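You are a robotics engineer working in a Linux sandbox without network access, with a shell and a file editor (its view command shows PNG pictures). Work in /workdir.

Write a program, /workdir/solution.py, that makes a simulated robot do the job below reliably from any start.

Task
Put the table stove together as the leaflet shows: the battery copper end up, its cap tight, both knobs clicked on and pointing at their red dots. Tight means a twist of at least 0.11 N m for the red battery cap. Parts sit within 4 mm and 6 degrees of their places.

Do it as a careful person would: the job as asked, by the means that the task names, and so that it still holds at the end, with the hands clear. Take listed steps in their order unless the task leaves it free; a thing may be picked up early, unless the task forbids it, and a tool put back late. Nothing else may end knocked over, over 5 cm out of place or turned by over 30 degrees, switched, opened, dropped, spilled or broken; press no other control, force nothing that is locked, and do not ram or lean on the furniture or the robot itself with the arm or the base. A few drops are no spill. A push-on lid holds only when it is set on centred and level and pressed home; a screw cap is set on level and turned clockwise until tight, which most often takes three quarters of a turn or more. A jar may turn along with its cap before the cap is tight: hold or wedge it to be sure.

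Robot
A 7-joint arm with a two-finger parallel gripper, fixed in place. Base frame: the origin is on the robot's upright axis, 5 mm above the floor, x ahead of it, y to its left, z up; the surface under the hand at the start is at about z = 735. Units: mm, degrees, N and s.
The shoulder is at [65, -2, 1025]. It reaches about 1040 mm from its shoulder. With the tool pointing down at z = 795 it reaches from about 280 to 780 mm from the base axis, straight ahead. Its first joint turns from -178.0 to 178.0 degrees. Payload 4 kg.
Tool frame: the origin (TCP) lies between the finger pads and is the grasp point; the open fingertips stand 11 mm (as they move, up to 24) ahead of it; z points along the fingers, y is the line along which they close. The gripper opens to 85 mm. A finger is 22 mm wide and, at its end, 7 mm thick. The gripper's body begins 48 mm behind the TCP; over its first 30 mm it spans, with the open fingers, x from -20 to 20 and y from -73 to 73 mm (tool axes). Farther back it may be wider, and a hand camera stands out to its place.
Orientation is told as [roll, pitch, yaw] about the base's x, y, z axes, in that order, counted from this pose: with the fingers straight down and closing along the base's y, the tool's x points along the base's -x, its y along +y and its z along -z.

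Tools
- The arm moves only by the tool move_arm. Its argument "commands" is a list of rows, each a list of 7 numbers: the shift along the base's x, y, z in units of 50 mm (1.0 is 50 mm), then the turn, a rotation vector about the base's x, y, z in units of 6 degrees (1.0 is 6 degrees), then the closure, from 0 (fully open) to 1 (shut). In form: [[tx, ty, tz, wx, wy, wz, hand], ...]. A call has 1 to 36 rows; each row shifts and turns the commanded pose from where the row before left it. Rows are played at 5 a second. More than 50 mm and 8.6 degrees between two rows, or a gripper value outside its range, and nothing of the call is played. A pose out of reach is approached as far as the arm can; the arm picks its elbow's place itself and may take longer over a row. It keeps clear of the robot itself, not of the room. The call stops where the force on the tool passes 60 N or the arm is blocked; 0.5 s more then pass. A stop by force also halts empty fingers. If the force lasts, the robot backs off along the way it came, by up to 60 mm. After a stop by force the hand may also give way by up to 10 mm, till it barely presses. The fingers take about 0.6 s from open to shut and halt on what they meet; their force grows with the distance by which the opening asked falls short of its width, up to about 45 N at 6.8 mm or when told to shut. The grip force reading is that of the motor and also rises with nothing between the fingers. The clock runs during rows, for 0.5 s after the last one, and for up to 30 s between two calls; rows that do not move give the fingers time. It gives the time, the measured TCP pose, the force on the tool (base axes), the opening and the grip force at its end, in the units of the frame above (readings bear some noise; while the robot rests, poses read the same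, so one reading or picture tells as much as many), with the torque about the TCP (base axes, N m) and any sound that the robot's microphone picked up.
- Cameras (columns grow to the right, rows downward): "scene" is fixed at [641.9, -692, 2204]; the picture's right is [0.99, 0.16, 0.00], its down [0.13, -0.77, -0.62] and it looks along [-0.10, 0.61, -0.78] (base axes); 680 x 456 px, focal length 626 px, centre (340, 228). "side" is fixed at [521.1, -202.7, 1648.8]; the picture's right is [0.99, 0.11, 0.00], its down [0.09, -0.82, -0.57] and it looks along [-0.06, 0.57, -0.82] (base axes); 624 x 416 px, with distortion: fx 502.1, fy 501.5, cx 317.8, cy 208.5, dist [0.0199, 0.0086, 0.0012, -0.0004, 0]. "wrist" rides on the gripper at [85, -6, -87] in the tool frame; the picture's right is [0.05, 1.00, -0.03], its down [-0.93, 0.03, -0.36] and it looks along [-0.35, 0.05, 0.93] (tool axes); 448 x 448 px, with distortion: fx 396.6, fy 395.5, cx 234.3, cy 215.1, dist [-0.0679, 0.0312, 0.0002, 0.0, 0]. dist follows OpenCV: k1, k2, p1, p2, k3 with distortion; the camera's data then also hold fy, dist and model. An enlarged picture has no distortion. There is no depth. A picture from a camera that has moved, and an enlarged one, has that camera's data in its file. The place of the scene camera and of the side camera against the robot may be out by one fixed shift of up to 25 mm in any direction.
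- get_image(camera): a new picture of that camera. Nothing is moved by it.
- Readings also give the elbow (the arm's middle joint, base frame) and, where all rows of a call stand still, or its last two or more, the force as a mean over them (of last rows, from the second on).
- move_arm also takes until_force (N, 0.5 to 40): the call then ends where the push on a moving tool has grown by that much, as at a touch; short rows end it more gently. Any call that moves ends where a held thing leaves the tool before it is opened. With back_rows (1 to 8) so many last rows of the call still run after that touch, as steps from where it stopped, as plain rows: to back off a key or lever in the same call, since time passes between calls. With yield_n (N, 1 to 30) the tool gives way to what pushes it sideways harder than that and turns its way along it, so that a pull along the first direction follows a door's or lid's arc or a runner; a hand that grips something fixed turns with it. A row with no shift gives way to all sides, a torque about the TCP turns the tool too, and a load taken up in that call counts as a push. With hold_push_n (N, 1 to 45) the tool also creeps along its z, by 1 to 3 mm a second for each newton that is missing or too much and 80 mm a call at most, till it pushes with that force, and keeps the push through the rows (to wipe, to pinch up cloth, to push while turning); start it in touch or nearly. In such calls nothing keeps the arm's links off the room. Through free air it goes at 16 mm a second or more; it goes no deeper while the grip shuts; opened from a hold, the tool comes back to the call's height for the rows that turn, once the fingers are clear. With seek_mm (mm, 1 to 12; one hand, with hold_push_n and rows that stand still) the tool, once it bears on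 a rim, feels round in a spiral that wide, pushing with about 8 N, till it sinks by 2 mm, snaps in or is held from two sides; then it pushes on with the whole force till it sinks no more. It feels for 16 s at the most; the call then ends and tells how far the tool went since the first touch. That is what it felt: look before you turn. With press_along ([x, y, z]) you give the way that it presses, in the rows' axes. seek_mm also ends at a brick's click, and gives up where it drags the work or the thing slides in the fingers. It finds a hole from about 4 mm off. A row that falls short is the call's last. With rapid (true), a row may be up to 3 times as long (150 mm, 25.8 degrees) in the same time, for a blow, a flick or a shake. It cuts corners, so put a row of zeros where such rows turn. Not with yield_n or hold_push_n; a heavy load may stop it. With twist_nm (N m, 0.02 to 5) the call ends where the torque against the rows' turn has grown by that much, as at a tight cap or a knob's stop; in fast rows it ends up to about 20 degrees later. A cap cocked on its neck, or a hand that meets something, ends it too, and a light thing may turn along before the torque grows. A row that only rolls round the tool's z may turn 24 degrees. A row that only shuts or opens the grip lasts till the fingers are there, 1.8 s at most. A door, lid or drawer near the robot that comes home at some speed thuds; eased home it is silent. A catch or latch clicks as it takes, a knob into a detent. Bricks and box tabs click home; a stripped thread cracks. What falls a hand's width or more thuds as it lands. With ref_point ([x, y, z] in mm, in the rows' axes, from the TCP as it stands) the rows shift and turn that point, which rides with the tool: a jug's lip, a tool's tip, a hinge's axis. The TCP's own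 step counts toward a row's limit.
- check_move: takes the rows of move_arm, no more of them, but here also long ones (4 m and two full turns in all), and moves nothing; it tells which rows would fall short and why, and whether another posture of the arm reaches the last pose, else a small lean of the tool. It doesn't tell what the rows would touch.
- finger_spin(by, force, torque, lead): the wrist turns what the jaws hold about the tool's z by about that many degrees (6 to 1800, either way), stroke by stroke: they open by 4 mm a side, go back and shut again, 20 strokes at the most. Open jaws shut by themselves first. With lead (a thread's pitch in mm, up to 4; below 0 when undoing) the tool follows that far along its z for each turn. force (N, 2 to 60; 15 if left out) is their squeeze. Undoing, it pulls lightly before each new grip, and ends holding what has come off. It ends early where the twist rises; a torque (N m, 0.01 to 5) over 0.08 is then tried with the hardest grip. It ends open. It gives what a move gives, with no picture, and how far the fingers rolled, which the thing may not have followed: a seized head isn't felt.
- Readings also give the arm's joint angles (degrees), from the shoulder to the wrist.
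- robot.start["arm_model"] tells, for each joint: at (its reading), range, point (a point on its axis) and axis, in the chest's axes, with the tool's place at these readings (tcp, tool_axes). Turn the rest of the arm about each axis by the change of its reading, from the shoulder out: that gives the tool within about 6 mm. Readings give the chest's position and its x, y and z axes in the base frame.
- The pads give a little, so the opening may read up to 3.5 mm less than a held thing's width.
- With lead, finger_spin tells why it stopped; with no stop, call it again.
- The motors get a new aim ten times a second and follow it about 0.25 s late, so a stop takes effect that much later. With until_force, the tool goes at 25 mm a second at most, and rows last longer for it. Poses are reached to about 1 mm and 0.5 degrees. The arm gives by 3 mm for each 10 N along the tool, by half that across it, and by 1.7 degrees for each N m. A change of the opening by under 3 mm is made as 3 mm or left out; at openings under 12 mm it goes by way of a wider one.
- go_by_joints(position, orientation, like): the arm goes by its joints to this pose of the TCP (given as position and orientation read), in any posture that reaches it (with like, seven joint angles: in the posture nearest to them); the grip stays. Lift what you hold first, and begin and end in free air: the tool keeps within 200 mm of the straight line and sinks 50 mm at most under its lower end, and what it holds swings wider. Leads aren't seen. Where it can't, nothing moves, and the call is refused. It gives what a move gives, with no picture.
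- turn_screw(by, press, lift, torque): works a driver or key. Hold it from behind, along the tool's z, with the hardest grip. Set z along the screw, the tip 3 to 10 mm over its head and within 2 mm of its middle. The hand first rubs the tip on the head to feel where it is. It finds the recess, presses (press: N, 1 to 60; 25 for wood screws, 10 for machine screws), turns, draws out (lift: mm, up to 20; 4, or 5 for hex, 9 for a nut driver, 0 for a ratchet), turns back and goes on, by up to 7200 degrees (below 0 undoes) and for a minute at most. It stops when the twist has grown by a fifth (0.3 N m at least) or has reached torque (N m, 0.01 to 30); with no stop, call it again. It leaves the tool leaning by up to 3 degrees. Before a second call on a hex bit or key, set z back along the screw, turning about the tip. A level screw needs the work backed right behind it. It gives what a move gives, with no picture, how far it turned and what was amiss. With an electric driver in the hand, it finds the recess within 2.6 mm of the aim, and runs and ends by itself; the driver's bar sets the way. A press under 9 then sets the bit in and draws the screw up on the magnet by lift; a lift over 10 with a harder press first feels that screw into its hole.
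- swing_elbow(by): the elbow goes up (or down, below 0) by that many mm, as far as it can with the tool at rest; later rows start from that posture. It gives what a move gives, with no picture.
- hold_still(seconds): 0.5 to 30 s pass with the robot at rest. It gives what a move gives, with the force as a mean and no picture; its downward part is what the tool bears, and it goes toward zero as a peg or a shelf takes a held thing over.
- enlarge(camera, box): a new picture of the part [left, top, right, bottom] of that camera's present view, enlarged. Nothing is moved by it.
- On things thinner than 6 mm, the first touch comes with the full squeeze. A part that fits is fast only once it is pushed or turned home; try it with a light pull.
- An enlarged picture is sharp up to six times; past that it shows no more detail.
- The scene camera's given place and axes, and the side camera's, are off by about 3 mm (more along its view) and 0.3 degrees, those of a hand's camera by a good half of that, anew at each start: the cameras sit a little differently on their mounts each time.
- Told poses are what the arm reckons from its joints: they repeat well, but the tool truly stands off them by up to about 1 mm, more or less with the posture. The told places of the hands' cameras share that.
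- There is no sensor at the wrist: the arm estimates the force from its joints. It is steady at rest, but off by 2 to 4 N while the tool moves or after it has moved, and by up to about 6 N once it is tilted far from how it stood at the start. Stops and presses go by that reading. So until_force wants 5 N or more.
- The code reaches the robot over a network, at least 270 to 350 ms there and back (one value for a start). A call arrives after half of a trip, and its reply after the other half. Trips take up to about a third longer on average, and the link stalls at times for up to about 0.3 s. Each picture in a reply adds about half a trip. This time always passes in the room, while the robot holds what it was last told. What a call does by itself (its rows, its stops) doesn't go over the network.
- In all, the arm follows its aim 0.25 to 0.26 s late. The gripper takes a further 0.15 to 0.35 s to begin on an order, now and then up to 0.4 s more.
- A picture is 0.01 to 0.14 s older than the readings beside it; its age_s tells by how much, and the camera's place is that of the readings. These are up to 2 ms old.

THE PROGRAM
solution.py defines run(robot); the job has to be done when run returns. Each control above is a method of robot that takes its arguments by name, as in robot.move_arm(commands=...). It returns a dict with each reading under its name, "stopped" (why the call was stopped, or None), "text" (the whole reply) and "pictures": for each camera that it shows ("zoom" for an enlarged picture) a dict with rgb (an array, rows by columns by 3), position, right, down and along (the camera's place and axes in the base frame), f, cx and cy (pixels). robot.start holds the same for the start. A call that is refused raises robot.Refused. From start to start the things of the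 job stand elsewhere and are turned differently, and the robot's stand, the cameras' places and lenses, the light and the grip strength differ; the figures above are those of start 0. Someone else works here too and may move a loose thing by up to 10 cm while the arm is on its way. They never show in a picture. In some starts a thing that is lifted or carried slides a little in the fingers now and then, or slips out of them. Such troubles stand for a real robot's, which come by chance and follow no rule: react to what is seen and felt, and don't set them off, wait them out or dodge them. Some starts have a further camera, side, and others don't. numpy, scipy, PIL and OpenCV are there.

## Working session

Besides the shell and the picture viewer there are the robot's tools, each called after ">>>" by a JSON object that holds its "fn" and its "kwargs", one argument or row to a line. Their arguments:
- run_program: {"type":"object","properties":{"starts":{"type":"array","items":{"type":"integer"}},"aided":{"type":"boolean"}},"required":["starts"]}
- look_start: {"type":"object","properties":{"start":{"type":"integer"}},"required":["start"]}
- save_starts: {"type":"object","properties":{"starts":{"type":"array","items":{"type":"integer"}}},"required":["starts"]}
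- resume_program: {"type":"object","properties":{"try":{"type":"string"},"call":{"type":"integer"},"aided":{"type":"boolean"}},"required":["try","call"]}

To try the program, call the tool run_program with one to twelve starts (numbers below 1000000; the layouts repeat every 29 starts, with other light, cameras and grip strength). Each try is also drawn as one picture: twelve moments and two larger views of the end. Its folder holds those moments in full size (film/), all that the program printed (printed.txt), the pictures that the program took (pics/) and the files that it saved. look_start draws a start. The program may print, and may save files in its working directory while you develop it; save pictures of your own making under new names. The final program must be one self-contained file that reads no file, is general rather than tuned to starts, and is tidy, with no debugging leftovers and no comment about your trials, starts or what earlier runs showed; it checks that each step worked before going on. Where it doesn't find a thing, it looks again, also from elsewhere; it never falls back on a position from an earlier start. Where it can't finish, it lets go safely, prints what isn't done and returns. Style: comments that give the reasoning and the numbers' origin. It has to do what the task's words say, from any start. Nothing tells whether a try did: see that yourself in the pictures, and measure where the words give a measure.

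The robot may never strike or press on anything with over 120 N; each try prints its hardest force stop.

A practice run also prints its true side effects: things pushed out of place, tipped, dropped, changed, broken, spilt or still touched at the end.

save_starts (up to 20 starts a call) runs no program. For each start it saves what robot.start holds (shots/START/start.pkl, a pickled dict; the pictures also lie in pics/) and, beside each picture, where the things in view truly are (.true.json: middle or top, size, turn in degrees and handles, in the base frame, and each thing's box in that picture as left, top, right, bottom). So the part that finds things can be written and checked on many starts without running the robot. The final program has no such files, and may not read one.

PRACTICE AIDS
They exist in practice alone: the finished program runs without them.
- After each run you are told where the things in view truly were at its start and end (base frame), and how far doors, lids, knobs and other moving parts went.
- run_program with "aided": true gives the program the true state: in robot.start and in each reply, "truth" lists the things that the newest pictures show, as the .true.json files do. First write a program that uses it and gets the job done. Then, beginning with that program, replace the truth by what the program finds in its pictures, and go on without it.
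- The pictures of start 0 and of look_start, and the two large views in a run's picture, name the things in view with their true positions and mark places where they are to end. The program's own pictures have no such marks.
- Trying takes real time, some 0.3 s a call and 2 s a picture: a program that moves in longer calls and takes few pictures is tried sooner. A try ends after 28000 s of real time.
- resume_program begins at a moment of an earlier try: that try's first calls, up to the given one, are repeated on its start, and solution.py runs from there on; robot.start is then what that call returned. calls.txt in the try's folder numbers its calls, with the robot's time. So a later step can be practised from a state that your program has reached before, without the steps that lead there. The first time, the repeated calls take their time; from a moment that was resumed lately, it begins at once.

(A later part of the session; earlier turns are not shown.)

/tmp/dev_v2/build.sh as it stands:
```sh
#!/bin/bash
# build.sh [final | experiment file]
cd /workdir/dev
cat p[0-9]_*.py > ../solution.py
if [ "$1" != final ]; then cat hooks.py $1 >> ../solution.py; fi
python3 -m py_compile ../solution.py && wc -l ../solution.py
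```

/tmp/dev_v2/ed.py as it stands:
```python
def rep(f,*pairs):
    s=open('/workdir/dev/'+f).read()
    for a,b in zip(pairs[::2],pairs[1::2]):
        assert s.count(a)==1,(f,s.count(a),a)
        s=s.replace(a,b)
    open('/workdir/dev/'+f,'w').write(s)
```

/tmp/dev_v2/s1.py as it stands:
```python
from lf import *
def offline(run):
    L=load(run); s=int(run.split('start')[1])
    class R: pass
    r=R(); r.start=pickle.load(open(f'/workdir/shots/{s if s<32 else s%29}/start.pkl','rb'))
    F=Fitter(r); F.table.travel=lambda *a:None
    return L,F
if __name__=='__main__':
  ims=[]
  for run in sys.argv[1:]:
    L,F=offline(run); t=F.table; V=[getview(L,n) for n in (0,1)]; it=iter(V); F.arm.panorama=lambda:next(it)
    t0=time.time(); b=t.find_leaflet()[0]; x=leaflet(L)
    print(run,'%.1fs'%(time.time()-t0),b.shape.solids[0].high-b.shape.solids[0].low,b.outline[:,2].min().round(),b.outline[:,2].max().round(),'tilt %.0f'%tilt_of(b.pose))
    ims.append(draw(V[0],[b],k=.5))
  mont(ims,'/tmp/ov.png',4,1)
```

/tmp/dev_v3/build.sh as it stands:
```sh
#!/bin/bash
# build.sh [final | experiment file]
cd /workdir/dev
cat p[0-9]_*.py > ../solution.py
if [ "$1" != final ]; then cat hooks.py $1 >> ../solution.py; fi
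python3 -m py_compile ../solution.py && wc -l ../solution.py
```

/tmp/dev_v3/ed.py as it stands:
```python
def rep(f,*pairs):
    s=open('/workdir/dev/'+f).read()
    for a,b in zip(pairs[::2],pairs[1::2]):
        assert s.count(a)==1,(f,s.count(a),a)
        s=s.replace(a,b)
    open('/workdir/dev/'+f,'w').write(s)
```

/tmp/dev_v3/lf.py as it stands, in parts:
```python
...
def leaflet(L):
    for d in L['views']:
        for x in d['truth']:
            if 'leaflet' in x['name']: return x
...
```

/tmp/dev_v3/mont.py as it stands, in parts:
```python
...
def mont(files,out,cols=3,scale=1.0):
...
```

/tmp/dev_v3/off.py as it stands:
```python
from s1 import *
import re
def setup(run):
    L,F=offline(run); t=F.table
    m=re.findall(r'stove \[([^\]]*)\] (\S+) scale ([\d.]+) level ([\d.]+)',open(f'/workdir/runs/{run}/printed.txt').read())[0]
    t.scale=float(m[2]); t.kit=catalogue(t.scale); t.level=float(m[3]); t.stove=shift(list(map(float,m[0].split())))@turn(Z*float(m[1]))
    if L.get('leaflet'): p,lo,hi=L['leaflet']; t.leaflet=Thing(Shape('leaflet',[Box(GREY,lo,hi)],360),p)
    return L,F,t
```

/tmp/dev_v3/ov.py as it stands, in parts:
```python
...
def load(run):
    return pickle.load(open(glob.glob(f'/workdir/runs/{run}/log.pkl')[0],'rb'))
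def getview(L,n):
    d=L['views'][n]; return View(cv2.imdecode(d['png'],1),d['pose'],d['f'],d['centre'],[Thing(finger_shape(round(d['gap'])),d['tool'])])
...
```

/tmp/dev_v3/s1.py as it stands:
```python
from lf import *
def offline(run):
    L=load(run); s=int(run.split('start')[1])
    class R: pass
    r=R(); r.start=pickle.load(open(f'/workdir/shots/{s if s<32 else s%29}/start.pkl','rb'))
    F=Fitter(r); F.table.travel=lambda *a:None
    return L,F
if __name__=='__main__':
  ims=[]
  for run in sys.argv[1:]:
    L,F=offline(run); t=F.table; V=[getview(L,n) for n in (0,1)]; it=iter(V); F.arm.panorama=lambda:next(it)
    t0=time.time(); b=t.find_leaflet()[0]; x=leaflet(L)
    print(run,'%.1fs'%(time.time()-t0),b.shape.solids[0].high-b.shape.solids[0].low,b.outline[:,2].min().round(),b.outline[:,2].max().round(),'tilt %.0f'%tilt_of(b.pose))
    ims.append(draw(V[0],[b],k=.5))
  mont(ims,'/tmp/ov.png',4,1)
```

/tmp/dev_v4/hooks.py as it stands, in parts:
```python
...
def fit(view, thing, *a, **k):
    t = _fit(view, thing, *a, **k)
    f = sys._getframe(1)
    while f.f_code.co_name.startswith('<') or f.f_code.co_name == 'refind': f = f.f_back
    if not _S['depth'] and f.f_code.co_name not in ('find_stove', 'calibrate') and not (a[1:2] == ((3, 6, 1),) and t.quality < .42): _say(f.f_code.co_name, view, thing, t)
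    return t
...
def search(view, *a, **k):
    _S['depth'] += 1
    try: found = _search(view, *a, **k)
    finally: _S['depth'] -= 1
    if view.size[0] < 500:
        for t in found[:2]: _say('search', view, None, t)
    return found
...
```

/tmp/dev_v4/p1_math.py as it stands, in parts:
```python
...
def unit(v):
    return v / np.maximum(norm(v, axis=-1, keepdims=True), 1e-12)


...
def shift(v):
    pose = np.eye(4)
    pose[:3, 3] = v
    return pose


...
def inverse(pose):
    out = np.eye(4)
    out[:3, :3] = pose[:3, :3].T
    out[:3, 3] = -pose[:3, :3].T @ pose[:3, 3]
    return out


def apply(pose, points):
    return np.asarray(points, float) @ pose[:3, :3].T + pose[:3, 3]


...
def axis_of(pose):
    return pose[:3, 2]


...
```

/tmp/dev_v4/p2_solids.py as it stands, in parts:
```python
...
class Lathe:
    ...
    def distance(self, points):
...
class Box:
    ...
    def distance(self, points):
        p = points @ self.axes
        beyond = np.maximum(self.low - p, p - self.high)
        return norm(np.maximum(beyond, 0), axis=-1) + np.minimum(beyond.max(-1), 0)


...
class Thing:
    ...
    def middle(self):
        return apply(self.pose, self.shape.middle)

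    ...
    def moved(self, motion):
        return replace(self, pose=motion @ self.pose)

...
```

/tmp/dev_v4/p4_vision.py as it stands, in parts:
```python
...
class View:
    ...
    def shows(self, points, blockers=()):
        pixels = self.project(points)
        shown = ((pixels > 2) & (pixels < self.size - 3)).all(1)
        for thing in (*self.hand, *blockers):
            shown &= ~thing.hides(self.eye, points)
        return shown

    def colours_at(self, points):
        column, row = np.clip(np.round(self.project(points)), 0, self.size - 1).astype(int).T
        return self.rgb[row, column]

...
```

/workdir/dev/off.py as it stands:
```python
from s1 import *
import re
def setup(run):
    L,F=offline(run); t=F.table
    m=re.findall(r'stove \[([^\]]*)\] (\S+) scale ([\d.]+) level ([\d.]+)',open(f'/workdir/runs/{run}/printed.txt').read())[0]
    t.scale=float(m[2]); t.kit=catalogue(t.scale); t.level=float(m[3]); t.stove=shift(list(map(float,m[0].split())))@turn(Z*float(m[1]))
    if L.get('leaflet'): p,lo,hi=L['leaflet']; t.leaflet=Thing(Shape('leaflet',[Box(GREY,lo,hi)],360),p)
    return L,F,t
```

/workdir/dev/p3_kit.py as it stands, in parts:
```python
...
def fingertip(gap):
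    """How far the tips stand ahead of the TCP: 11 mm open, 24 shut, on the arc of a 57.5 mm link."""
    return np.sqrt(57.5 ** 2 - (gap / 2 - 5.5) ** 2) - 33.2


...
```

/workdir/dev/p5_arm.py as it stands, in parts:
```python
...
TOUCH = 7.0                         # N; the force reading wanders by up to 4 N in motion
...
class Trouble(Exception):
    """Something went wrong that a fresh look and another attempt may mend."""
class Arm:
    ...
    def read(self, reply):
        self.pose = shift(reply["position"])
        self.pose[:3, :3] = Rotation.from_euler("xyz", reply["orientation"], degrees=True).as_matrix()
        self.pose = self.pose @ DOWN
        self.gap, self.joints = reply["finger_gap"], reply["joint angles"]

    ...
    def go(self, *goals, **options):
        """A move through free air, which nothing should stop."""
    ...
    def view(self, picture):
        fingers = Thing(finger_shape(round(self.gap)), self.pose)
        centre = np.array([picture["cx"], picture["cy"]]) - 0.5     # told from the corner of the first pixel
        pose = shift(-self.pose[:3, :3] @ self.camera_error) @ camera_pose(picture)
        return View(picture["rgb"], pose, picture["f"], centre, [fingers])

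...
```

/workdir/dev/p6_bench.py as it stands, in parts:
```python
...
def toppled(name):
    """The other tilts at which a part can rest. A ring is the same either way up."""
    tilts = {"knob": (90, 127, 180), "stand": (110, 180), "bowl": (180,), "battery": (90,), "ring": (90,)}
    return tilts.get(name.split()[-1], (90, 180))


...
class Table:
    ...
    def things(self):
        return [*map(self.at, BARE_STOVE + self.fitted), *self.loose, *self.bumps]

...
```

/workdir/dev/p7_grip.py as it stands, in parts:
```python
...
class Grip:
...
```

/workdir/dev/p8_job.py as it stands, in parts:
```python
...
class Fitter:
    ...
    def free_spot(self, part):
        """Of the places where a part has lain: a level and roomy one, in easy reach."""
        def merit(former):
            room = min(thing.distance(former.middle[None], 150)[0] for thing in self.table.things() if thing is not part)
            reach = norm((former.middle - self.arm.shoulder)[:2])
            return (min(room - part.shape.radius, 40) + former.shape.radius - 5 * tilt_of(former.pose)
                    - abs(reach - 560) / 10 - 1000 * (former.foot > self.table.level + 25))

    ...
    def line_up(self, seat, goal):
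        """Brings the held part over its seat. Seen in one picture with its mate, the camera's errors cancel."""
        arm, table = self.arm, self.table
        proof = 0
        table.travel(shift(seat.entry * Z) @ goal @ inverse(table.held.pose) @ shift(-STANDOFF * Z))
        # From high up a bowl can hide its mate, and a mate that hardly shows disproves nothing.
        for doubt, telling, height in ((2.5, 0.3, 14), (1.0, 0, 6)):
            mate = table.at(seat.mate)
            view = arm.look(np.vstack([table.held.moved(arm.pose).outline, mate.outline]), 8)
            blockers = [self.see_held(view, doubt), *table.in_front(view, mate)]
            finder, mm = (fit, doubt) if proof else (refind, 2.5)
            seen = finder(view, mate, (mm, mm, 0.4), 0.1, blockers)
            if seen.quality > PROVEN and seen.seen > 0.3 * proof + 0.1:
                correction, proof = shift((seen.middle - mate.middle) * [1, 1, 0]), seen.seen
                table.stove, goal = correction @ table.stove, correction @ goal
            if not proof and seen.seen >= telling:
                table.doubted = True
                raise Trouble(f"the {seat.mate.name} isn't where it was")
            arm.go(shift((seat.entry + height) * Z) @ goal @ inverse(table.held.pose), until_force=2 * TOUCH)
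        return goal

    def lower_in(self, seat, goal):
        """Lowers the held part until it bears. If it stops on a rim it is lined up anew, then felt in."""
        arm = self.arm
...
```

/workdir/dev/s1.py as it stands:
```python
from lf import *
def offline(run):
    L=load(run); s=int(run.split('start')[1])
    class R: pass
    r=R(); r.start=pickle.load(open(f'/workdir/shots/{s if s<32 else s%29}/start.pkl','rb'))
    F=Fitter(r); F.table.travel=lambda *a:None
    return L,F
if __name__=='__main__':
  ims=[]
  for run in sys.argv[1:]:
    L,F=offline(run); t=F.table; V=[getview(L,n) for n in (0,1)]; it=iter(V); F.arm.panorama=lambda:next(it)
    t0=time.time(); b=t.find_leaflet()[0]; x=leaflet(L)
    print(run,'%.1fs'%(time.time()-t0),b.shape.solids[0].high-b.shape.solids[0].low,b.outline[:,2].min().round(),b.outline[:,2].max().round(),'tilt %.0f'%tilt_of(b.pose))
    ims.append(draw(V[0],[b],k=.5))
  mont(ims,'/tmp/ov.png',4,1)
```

View /tmp/ov.png

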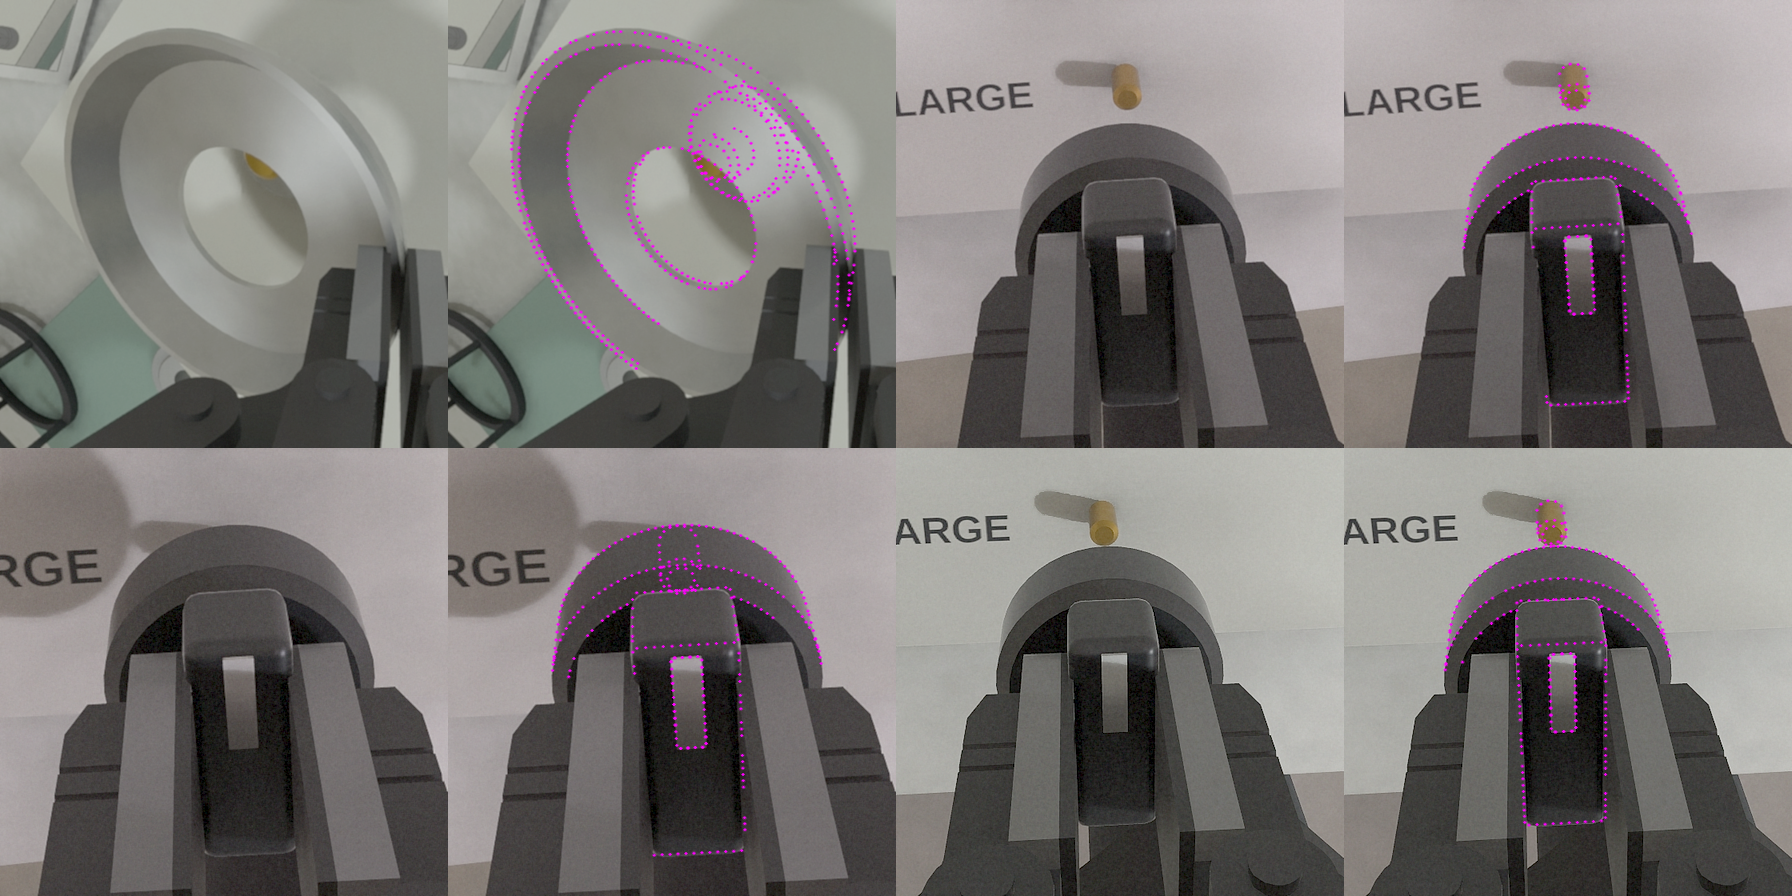

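```bash
cd /workdir/dev; python3 - <<'E'
import glob,re,collections,numpy as np
D=collections.defaultdict(list)
for f in sorted(glob.glob('../runs/021*/printed.txt')):
    L=open(f).read().split('\n'); k=0
    for i,l in enumerate(L):
        if '> plan' in l: k=0
        m=re.search(r'see_held (.*?) q',l); n=re.search(r'line_up .*? q(\S+) s(\S+)',L[i+1]) if m else None
        if n: D[m[1].split()[-1],k%2].append((float(n[2]),float(n[1]))); k+=1
for k,v in D.items(): v=np.array(v); print(k,len(v),'s',np.percentile(v[:,0],[0,25,50,100]).round(2),'q',np.percentile(v[:,1],[0,25,50,100]).round(2))
E
python3 - <<'E'
from ed import rep
rep('p8_job.py','''        # From high up a bowl can hide its mate, and a mate that hardly shows disproves nothing.
        for doubt, telling, height in ((2.5, 0.3, 14), (1.0, 0, 6)):''','''        for doubt, height in ((2.5, 14), (1.0, 6)):''',
'''            if not proof and seen.seen >= telling:''','''            # The held part can hide its mate, and a mate that hardly shows disproves nothing.
            if not proof and view.shows(mate.outline, blockers).mean() > 0.4:''')
E
./build.sh; cat p2_solids.py
```

```text
('bowl', 0) 19 s [0.16 0.2  0.22 0.26] q [0.27 0.49 0.61 0.76]
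('bowl', 1) 16 s [0.42 0.44 0.44 0.5 ] q [0.69 0.75 0.76 0.84]
('head', 0) 16 s [0.52 0.63 0.72 0.94] q [0.67 0.68 0.74 0.85]
('head', 1) 16 s [0.14 0.31 0.37 0.61] q [0.59 0.69 0.74 0.88]
('ring', 0) 16 s [0.67 0.7  0.74 0.76] q [0.65 0.71 0.75 0.82]
('ring', 1) 16 s [0.64 0.65 0.66 0.7 ] q [0.68 0.76 0.8  0.86]
('lid', 0) 16 s [0.48 0.58 0.62 0.69] q [0.68 0.73 0.77 0.87]
('lid', 1) 16 s [0.06 0.42 0.44 0.5 ] q [0.85 0.88 0.88 0.93]
('stand', 0) 16 s [0.55 0.63 0.68 0.75] q [0.88 0.9  0.9  0.95]
('stand', 1) 16 s [0.52 0.59 0.64 0.71] q [0.82 0.88 0.9  0.96]
('knob', 0) 24 s [1. 1. 1. 1.] q [0.7  0.77 0.78 0.86]
('knob', 1) 24 s [0. 0. 0. 0.] q [0. 0. 0. 0.]
('battery', 0) 8 s [1. 1. 1. 1.] q [0.7  0.71 0.72 0.75]
('battery', 1) 8 s [0.78 0.78 0.78 0.8 ] q [0.65 0.66 0.69 0.73]
('cap', 0) 8 s [0.88 0.9  0.9  0.92] q [0.68 0.71 0.72 0.76]
('cap', 1) 8 s [0.49 0.61 0.62 0.67] q [0.61 0.64 0.66 0.68]
1728 ../solution.py
# ---------------------------------------------------------------- solids
# A solid tells which of its edges and surface spots face an eye, which
# points it hides from that eye, and how far points are from it.

DARK, BRASS, RED, GREY = range(4)
RAY_START = 0.25    # a sight line begins this far off its own surface


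class Lathe:
    """A solid of revolution. Its (r, z) outline runs anticlockwise; smooth corners show no edge."""

    def __init__(self, colour, outline, smooth=(), scale=1.0):
        self.colour = colour
        self.a = np.array(outline) * scale
        self.b = np.roll(self.a, -1, axis=0)
        self.normal = unit(self.b - self.a)[:, ::-1] * [1, -1]
        self.rims = np.array([p for k, p in enumerate(self.a) if p[0] > 0 and k not in smooth])
        self.faces = (self.a[:, 0] > 0) | (self.b[:, 0] > 0)

    @staticmethod
    def circles(rims, step):
        counts = np.maximum(2 * np.pi * rims[:, 0] / step, 8).astype(int)
        phi = np.concatenate([(np.arange(n) + 0.4 * k) * 2 * np.pi / n for k, n in enumerate(counts)])
        r, z = np.repeat(rims, counts, axis=0).T
        cos, sin = np.cos(phi), np.sin(phi)
        return np.c_[r * cos, r * sin, z], np.c_[-sin, cos, 0 * z]

    def edges(self, eye, step):
        """Points and tangents on the rims, and on the flanks where sight lines graze."""
        points, tangents = ([part] for part in self.circles(self.rims, step))
        off_axis, towards = np.hypot(*eye[:2]), np.arctan2(eye[1], eye[0])
        for a, b, (nr, nz) in zip(self.a[self.faces], self.b[self.faces], self.normal[self.faces]):
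            count, graze = int(norm(b - a) / step), nr * a[0] - nz * (eye[2] - a[1])
            if count and abs(graze) < abs(nr) * off_axis:
                for phi in towards + np.array([-1, 1]) * np.arccos(graze / (nr * off_axis)):
                    plane = np.array([[np.cos(phi), np.sin(phi), 0], Z])
                    points.append((a + np.outer((np.arange(count) + 0.5) / count, b - a)) @ plane)
                    tangents.append(np.tile(unit(b - a) @ plane, (count, 1)))
        return np.vstack(points), np.vstack(tangents)

    def spots(self, step):
        """Points amid each face; on a wide one also near its rim, where a disc and a ring differ in colour."""
        broad = self.faces & (norm(self.b - self.a, axis=1) > 2.2)
        a, b = self.a[broad], self.b[broad]
        centroid = (a[:, :1] + 2 * b[:, :1]) / (3 * (a + b)[:, :1])
        near_rim = np.where(a[:, :1] > b[:, :1], a + 3 * unit(b - a), b + 3 * unit(a - b))
        return self.circles(np.vstack([a + centroid * (b - a), near_rim[abs(b - a)[:, 0] > 13]]), step)[0]

    def hides(self, eye, points):
        p, d = points.T, unit(eye - points).T
        a, b, normal = (v[self.faces].T[:, :, None] for v in (self.a, self.b, self.normal))
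        # Each face lies on nr * r + nz * z = const: a quadratic along the sight line.
        k0, k1 = normal[0] * a[0] + normal[1] * (a[1] - p[2]), -normal[1] * d[2]
        qa = normal[0] ** 2 * (d[0] ** 2 + d[1] ** 2) - k1 ** 2
        qb = normal[0] ** 2 * (p[0] * d[0] + p[1] * d[1]) - k0 * k1
        qc = normal[0] ** 2 * (p[0] ** 2 + p[1] ** 2) - k0 ** 2
        square = qb ** 2 - qa * qc
        hidden = np.zeros(len(points), bool)
        for sign in (-1, 1):
            t = (sign * np.sqrt(np.maximum(square, 0)) - qb) / np.where(qa == 0, 1e-12, qa)
            r, z = np.hypot(p[0] + t * d[0], p[1] + t * d[1]) - a[0], p[2] + t * d[2] - a[1]
            along = (r * (b[0] - a[0]) + z * (b[1] - a[1])) / ((b - a) ** 2).sum(0)
            on_face = (abs(r * normal[0] + z * normal[1]) < 1e-3) & (along > 0) & (along < 1)
            hidden |= (on_face & (t > RAY_START)).any(0)
        return hidden

    def distance(self, points):
        offset = np.c_[norm(points[:, :2], axis=1), points[:, 2]][:, None] - self.a[self.faces]
        side = (self.b - self.a)[self.faces]
        along = np.clip((offset * side).sum(-1) / (side ** 2).sum(-1), 0, 1)
        nearest = norm(offset - along[..., None] * side, axis=-1).min(1)
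        # Inside, a line drawn outwards crosses the outline an odd number of times.
        level = (offset[..., 1] > 0) != (offset[..., 1] > side[:, 1])
        outwards = (offset * self.normal[self.faces]).sum(-1) * side[:, 1] < 0
        return np.where((level & outwards).sum(1) % 2, -nearest, nearest)


class Box:
    """A cuboid between two corners, turned about the z axis."""

    def __init__(self, colour, low, high, yaw=0, scale=1.0):
        self.colour = colour
        self.low, self.high = np.minimum(low, high) * scale, np.maximum(low, high) * scale
        self.axes = turn(Z * yaw)[:3, :3]

    def _ticks(self, axis, step):
        count = int(round((self.high - self.low)[axis] / step))
        return self.low[axis] + (np.arange(count) + 0.5) / max(count, 1) * (self.high - self.low)[axis]

    def _grid(self, step, running):
        lines = [self._ticks(k, step) if k in running else (self.low[k], self.high[k]) for k in range(3)]
        return np.stack(np.meshgrid(*lines), -1).reshape(-1, 3) @ self.axes.T

    def edges(self, eye, step):
        points = [self._grid(step, [k]) for k in range(3)]
        return np.vstack(points), np.repeat(self.axes.T, [len(p) for p in points], axis=0)

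    def spots(self, step):
        return np.vstack([self._grid(step, pair) for pair in ((0, 1), (0, 2), (1, 2))])

    def corners(self):
        return self._grid(1, [])

    def hides(self, eye, points):
        p, d = points @ self.axes, unit(eye - points) @ self.axes
        d = np.where(d == 0, 1e-12, d)
        t0, t1 = (self.low - p) / d, (self.high - p) / d
        enter, leave = np.minimum(t0, t1).max(1), np.maximum(t0, t1).min(1)
        return (leave > np.maximum(enter, 0) + RAY_START) & (enter < norm(eye - points, axis=1))

    def distance(self, points):
        p = points @ self.axes
        beyond = np.maximum(self.low - p, p - self.high)
        return norm(np.maximum(beyond, 0), axis=-1) + np.minimum(beyond.max(-1), 0)


class Shape:
    """A rigid thing made of solids, with the origin under its middle when upright.

    period is the turn about z after which it looks the same; 0 means round."""

    def __init__(self, name, solids, period=0):
        self.name, self.solids, self.period = name, solids, period
        self.outline = np.vstack([s.edges(1e4 * Z, 2.0)[0] for s in solids])
        self.radius = norm(self.outline[:, :2], axis=1).max()
        self.height = self.outline[:, 2].max()
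        self.middle = Z * (self.outline[:, 2].min() + self.height) / 2
        self.extent = norm(self.outline - self.middle, axis=1).max()
        spots = [s.spots(self.extent / 5) for s in solids]
        self.spots = np.vstack(spots)
        self.colours = np.repeat([s.colour for s in solids], [len(p) for p in spots])
        self._aspects = {}

    def hides(self, eye, points):
        return np.any([s.hides(eye, points) for s in self.solids], axis=0)

    def edges(self, eye, step):
        """The edge points that show, with their tangents; a step apart as the eye sees them."""
        points, tangents = map(np.vstack, zip(*(s.edges(eye, step) for s in self.solids)))
        length = np.cumsum(norm(np.cross(tangents, unit(eye - points)), axis=1))
        shown = (np.diff(length // 1, prepend=0) > 0) & ~self.hides(eye, points)
        return points[shown], tangents[shown]

    def aspect(self, eye):
        """A sparse sample of the edges and spots that show; shared by sight lines within 4 degrees."""
        key = tuple(np.round(unit(eye - self.middle) * 8))
        if key not in self._aspects:
            eye = self.middle + 350 * unit(np.array(key))
            points, tangents = self.edges(eye, self.extent / 9)
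            few = np.linspace(0, len(points) - 1, min(len(points), 110)).astype(int)
            shown = np.flatnonzero(~self.hides(eye, self.spots))
            shown = shown[np.linspace(0, len(shown) - 1, min(len(shown), 30)).astype(int)]
            self._aspects[key] = points[few], tangents[few], self.spots[shown], self.colours[shown]
        return self._aspects[key]


@dataclass(eq=False)
class Thing:
    """A shape at a pose, and what a picture had to say about that."""

    shape: Shape
    pose: np.ndarray
    quality: float = 0.0    # how well its edges matched
    seen: float = 1.0       # how much of it was in view
    coloured: float = 1.0   # how well its colours matched
    points: int = 0         # how many edge points were compared
    weakest: float = 0.0    # how well the edges matched in the direction where they did so least

    @property
    def middle(self):
        return apply(self.pose, self.shape.middle)

    @property
    def outline(self):
        return apply(self.pose, self.shape.outline)

    @property
    def foot(self):
        return self.outline[:, 2].min()

    def moved(self, motion):
        return replace(self, pose=motion @ self.pose)

    def hides(self, eye, points):
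        hidden = norm(np.cross(unit(points - eye), self.middle - eye), axis=1) < self.shape.extent + 2
        if hidden.any():
            back = inverse(self.pose)
            hidden[hidden] = self.shape.hides(apply(back, eye), apply(back, points[hidden]))
        return hidden

    def distance(self, points, far=25.0):
        """From each point to the surface, negative inside; anything beyond far counts as far."""
        result = np.full(len(points), far)
        near = norm(points - self.middle, axis=1) < self.shape.extent + far
        if near.any():
            local = apply(inverse(self.pose), points[near])
            result[near] = np.min([s.distance(local) for s in self.shape.solids], axis=0)
        return np.minimum(result, far)
```

```bash
cd /workdir/dev; python3 - <<'E'
from ed import rep
rep('p8_job.py','''            # The held part can hide its mate, and a mate that hardly shows disproves nothing.
            if not proof and view.shows(mate.outline, blockers).mean() > 0.4:
                table.doubted = True
                raise Trouble(f"the {seat.mate.name} isn't where it was")
            arm.go(shift((seat.entry + height) * Z) @ goal @ inverse(table.held.pose), until_force=2 * TOUCH)
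''','''            arm.go(shift((seat.entry + height) * Z) @ goal @ inverse(table.held.pose), until_force=2 * TOUCH)
        if not proof:
            table.doubted = True
            raise Trouble(f"the {seat.mate.name} isn't where it was")
''','''        for doubt, height in ((2.5, 14), (1.0, 6)):''','''        # Two looks, as a bowl hides its mate from high up and a knob from close by.
        for doubt, height in ((2.5, 14), (1.0, 6)):''')
E
./build.sh; ls e*.py; grep -hE "^[a-z ]+: " ../runs/01[4-8]*/printed.txt ../runs/02[01]*/printed.txt | sed -E 's/row [0-9]+/row/' | sort | uniq -c | sort -rn | cut -c1-150; cat e9.py 2>/dev/null | head -40
```

```text
1728 ../solution.py
e1.py
e2.py
e3.py
e4.py
e5.py
ed.py
     14 battery cap: the stove wasn't found
     10 drip bowl: the arm can't reach its goal
      9 drip bowl: the stove wasn't found
      8 large flame ring: the hand can't get at the large flame ring
      7 knob: the knob wasn't found
      6 drip bowl: the boss isn't where it was
      5 battery: the stove wasn't found
      4 drip bowl: the drip bowl is no longer where it was
      3 drip bowl: the fingers missed the drip bowl
      3 battery: the battery wasn't found
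      2 small burner head: the fingers didn't get down to the small burner head
      2 pot stand: the arm stopped in row: the held thing left the tool; the commanded pose is now the measured one
      2 large burner head: the arm stopped in row: the held thing left the tool; the commanded pose is now the measured one
      2 knob: the stove wasn't found
      2 knob: the spindle isn't where it was
      2 knob: the knob is no longer where it was
      2 knob: the arm can't reach its goal
      2 drip bowl: the arm stopped in row: the held thing left the tool; the commanded pose is now the measured one
      2 battery: the battery is no longer where it was
      2 battery: the battery doesn't sit in its place
      2 battery: the arm stopped in row: the held thing left the tool; the commanded pose is now the measured one
      2 battery: the arm stopped in row: the arm was blocked (hand on something outside); the commanded pose is now the measured one
      2 battery cap: the battery cap doesn't get tight
      2 battery cap: the battery cap didn't come up
      1 small flame ring: the fingers missed the small flame ring
      1 small burner lid: the small burner lid is no longer where it was
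      1 small burner head: the small burner head is no longer where it was
      1 small burner head: the small burner head didn't come up
      1 small burner head: the arm stopped in row: the held thing left the tool; the commanded pose is now the measured one
      1 pot stand: the pot stand wasn't found
      1 pot stand: the pot stand is no longer where it was
      1 large flame ring: the fingers didn't get down to the large flame ring
      1 large burner lid: the large flame ring isn't where it was
      1 large burner lid: the large burner lid didn't come up
      1 large burner lid: the fingers missed the large burner lid
      1 large burner lid: the arm stopped in row: the held thing left the tool; the commanded pose is now the measured one
      1 large burner head: the large burner head wasn't found
      1 large burner head: the boss isn't where it was
      1 knob: the hand can't get at the knob
      1 knob: the fingers missed the knob
      1 knob: the arm stopped in row: the held thing left the tool; the commanded pose is now the measured one
      1 drip bowl: the arm stopped in row: the arm was blocked (arm near the robot's body); the commanded pose is now the measured one
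      1 battery: the hand can't get at the battery
      1 battery: the arm stopped in row: the force on the tool passed its limit at 63 N (the readings are from after the stop); the commanded pose is 
      1 battery: the arm stopped in row: the force on the tool passed its limit at 60 N (the readings are from after the stop); the commanded pose is 
      1 battery cap: the fingers met something beside the battery cap
      1 battery cap: the battery cap doesn't go in
```

```bash
cd /workdir/dev; export OMP_NUM_THREADS=1 OPENBLAS_NUM_THREADS=1; cat > lm.py <<'E'
from off import *
seen={}
for d in sorted(glob.glob('/workdir/runs/0[12]*/log.pkl'),reverse=True):
    run=d.split('/')[-2]; s=int(run.split('start')[1])
    if s in seen or int(run[:3])<17 or run[:3]=='019': continue
    try: L,F,t=setup(run)
    except IndexError: continue
    if not t.leaflet: print('no leaflet',run); continue
    v=getview(L,5); n=axis_of(t.leaflet.pose); n=n*np.sign(n[2]); a=unit(np.cross(Z,n)); u=np.cross(n,a)
    xs,ys=np.meshgrid(np.linspace(-160,160,320),np.linspace(150,-150,300))
    im=v.colours_at((t.leaflet.middle+xs[...,None]*a+ys[...,None]*u).reshape(-1,3)).reshape(300,320,3).copy()
    xs,ys=np.meshgrid(np.linspace(-130,130,320),np.linspace(-50,-110,70))
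    P=apply(t.stove,np.stack([xs,ys,0*xs],-1).reshape(-1,3)*t.scale)
    w=max((getview(L,k) for k in range(1,5)),key=lambda w:w.shows(P[::50]).mean())
    im=np.vstack([im,w.colours_at(P).reshape(70,320,3)]); cv2.putText(im,str(s),(2,14),0,.5,(0,255,0),2); seen[s]=im
print(sorted(seen)); mont([seen[s] for s in sorted(seen)],'/tmp/ov.png',6,1)
E
python3 lm.py
```

```text
[0, 1, 2, 3, 4, 5, 6, 7, 8, 9, 10, 11, 12, 13, 14, 15, 16, 17, 18, 19, 20, 21, 22, 23, 24, 25, 26, 27, 28]
```

View /tmp/ov.png

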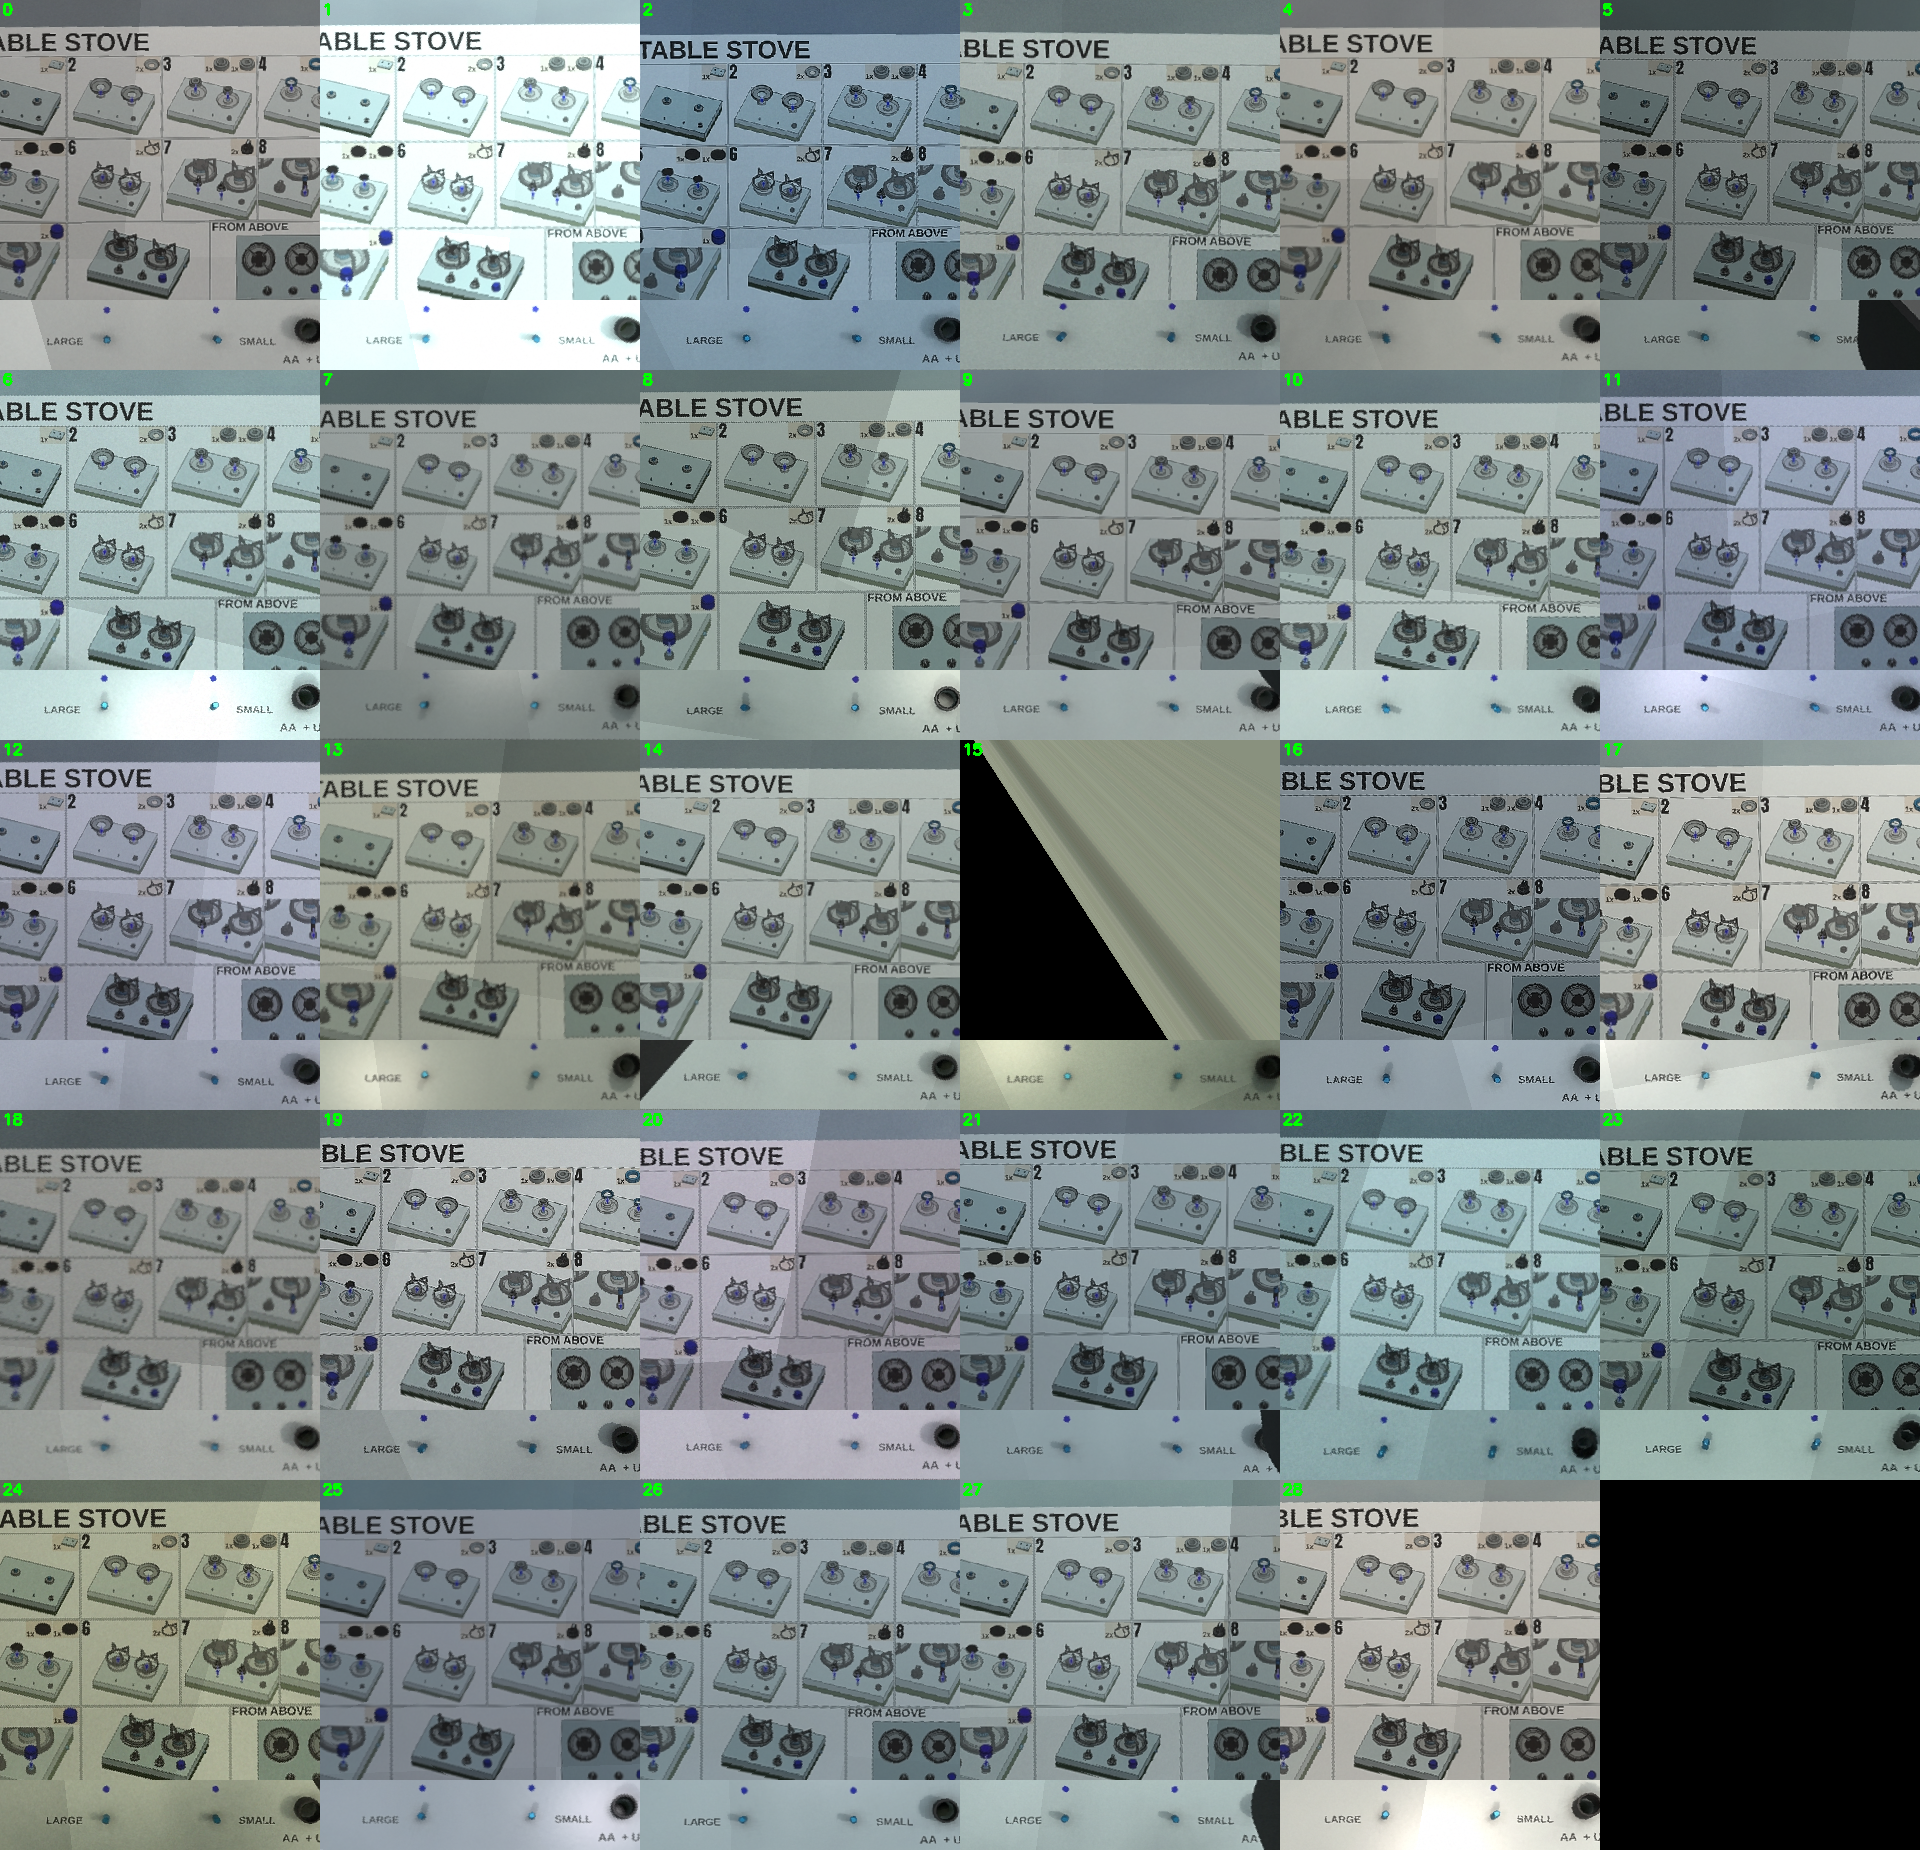

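```bash
cd /workdir/dev; python3 - <<'E'
from ed import rep
rep('p6_bench.py','''"bowl": (180,), "battery": (90,), "ring": (90,)}''','''"bowl": (180,), "ring": (90,)}''')
E
awk 'length>120{print FILENAME":"FNR": "$0}' p*.py; python3 -m pyflakes ../solution.py 2>&1 | head
```

```text
p6_bench.py:314:         """A loose part for the seat: from where one was last seen, else from the stove, onto which it may have fallen."""
p7_grip.py:34:             grip = Grip(tool @ shift([np.clip(14 * up[0], -5, 5), 0, hold.bite - fingertip(hold.width - 3)]), hold.width)
p8_job.py:43:             room = min(thing.distance(former.middle[None], 150)[0] for thing in self.table.things() if thing is not part)
p8_job.py:94:         """Measures the part in the fingers. It can only slide and turn in the pads' plane, unless it is at their tips."""
p8_job.py:100:             part = max([part, *(fit(view, held.moved(tool @ slip), (3, 1.5, 3), (3, 6, 1), frame=tool) for slip in slips)],
python3.13: No module named pyflakes
```

```bash
cd /workdir/dev; python3 - <<'E'
from ed import rep
rep('p6_bench.py','''A loose part for the seat: from where one was last seen, else from the stove, onto which it may have fallen.''','''A loose part for the seat: from where one was last seen, else from the stove, where it may have fallen.''')
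rep('p7_grip.py','''            grip = Grip(tool @ shift([np.clip(14 * up[0], -5, 5), 0, hold.bite - fingertip(hold.width - 3)]), hold.width)
''','''            offset = [np.clip(14 * up[0], -5, 5), 0, hold.bite - fingertip(hold.width - 3)]
            grip = Grip(tool @ shift(offset), hold.width)
''')
rep('p8_job.py','''        def merit(former):
            room = min(thing.distance(former.middle[None], 150)[0] for thing in self.table.things() if thing is not part)
''','''        others = [thing for thing in self.table.things() if thing is not part]

        def merit(former):
            room = min(thing.distance(former.middle[None], 150)[0] for thing in others)
''','''Measures the part in the fingers. It can only slide and turn in the pads' plane, unless it is at their tips.''',
'''Measures the held part. It can only slide and turn in the pads' plane, unless it is at their tips.''',
'''            part = max([part, *(fit(view, held.moved(tool @ slip), (3, 1.5, 3), (3, 6, 1), frame=tool) for slip in slips)],
                       key=lambda thing: thing.quality + 0.1 * (thing is part))
''','''            slipped = [fit(view, held.moved(tool @ slip), (3, 1.5, 3), (3, 6, 1), frame=tool) for slip in slips]
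            part = max([part, *slipped], key=lambda thing: thing.quality + 0.1 * (thing is part))
''')
E
./build.sh
cat > ok.py <<'E'
# ok.py run-number : judge from the last truth of each aided run
import sys,glob,pickle,numpy as np
for d in sorted(glob.glob(f'/workdir/runs/{sys.argv[1]}_*/log.pkl')):
    L=pickle.load(open(d,'rb')); T=L['truth']; s=[x for x in T if x['name']=='table stove']
    print(d.split('/')[-2],len(T),[(x['name'],x['tilt']) for x in T if x['tilt']>1 and 'leaflet' not in x['name']])
E
python3 ok.py 021
```

```text
1731 ../solution.py
021_start10 16 []
021_start19 16 []
021_start20 16 []
021_start22 16 []
021_start24 16 []
021_start27 16 []
021_start28 16 []
021_start7 16 []
```

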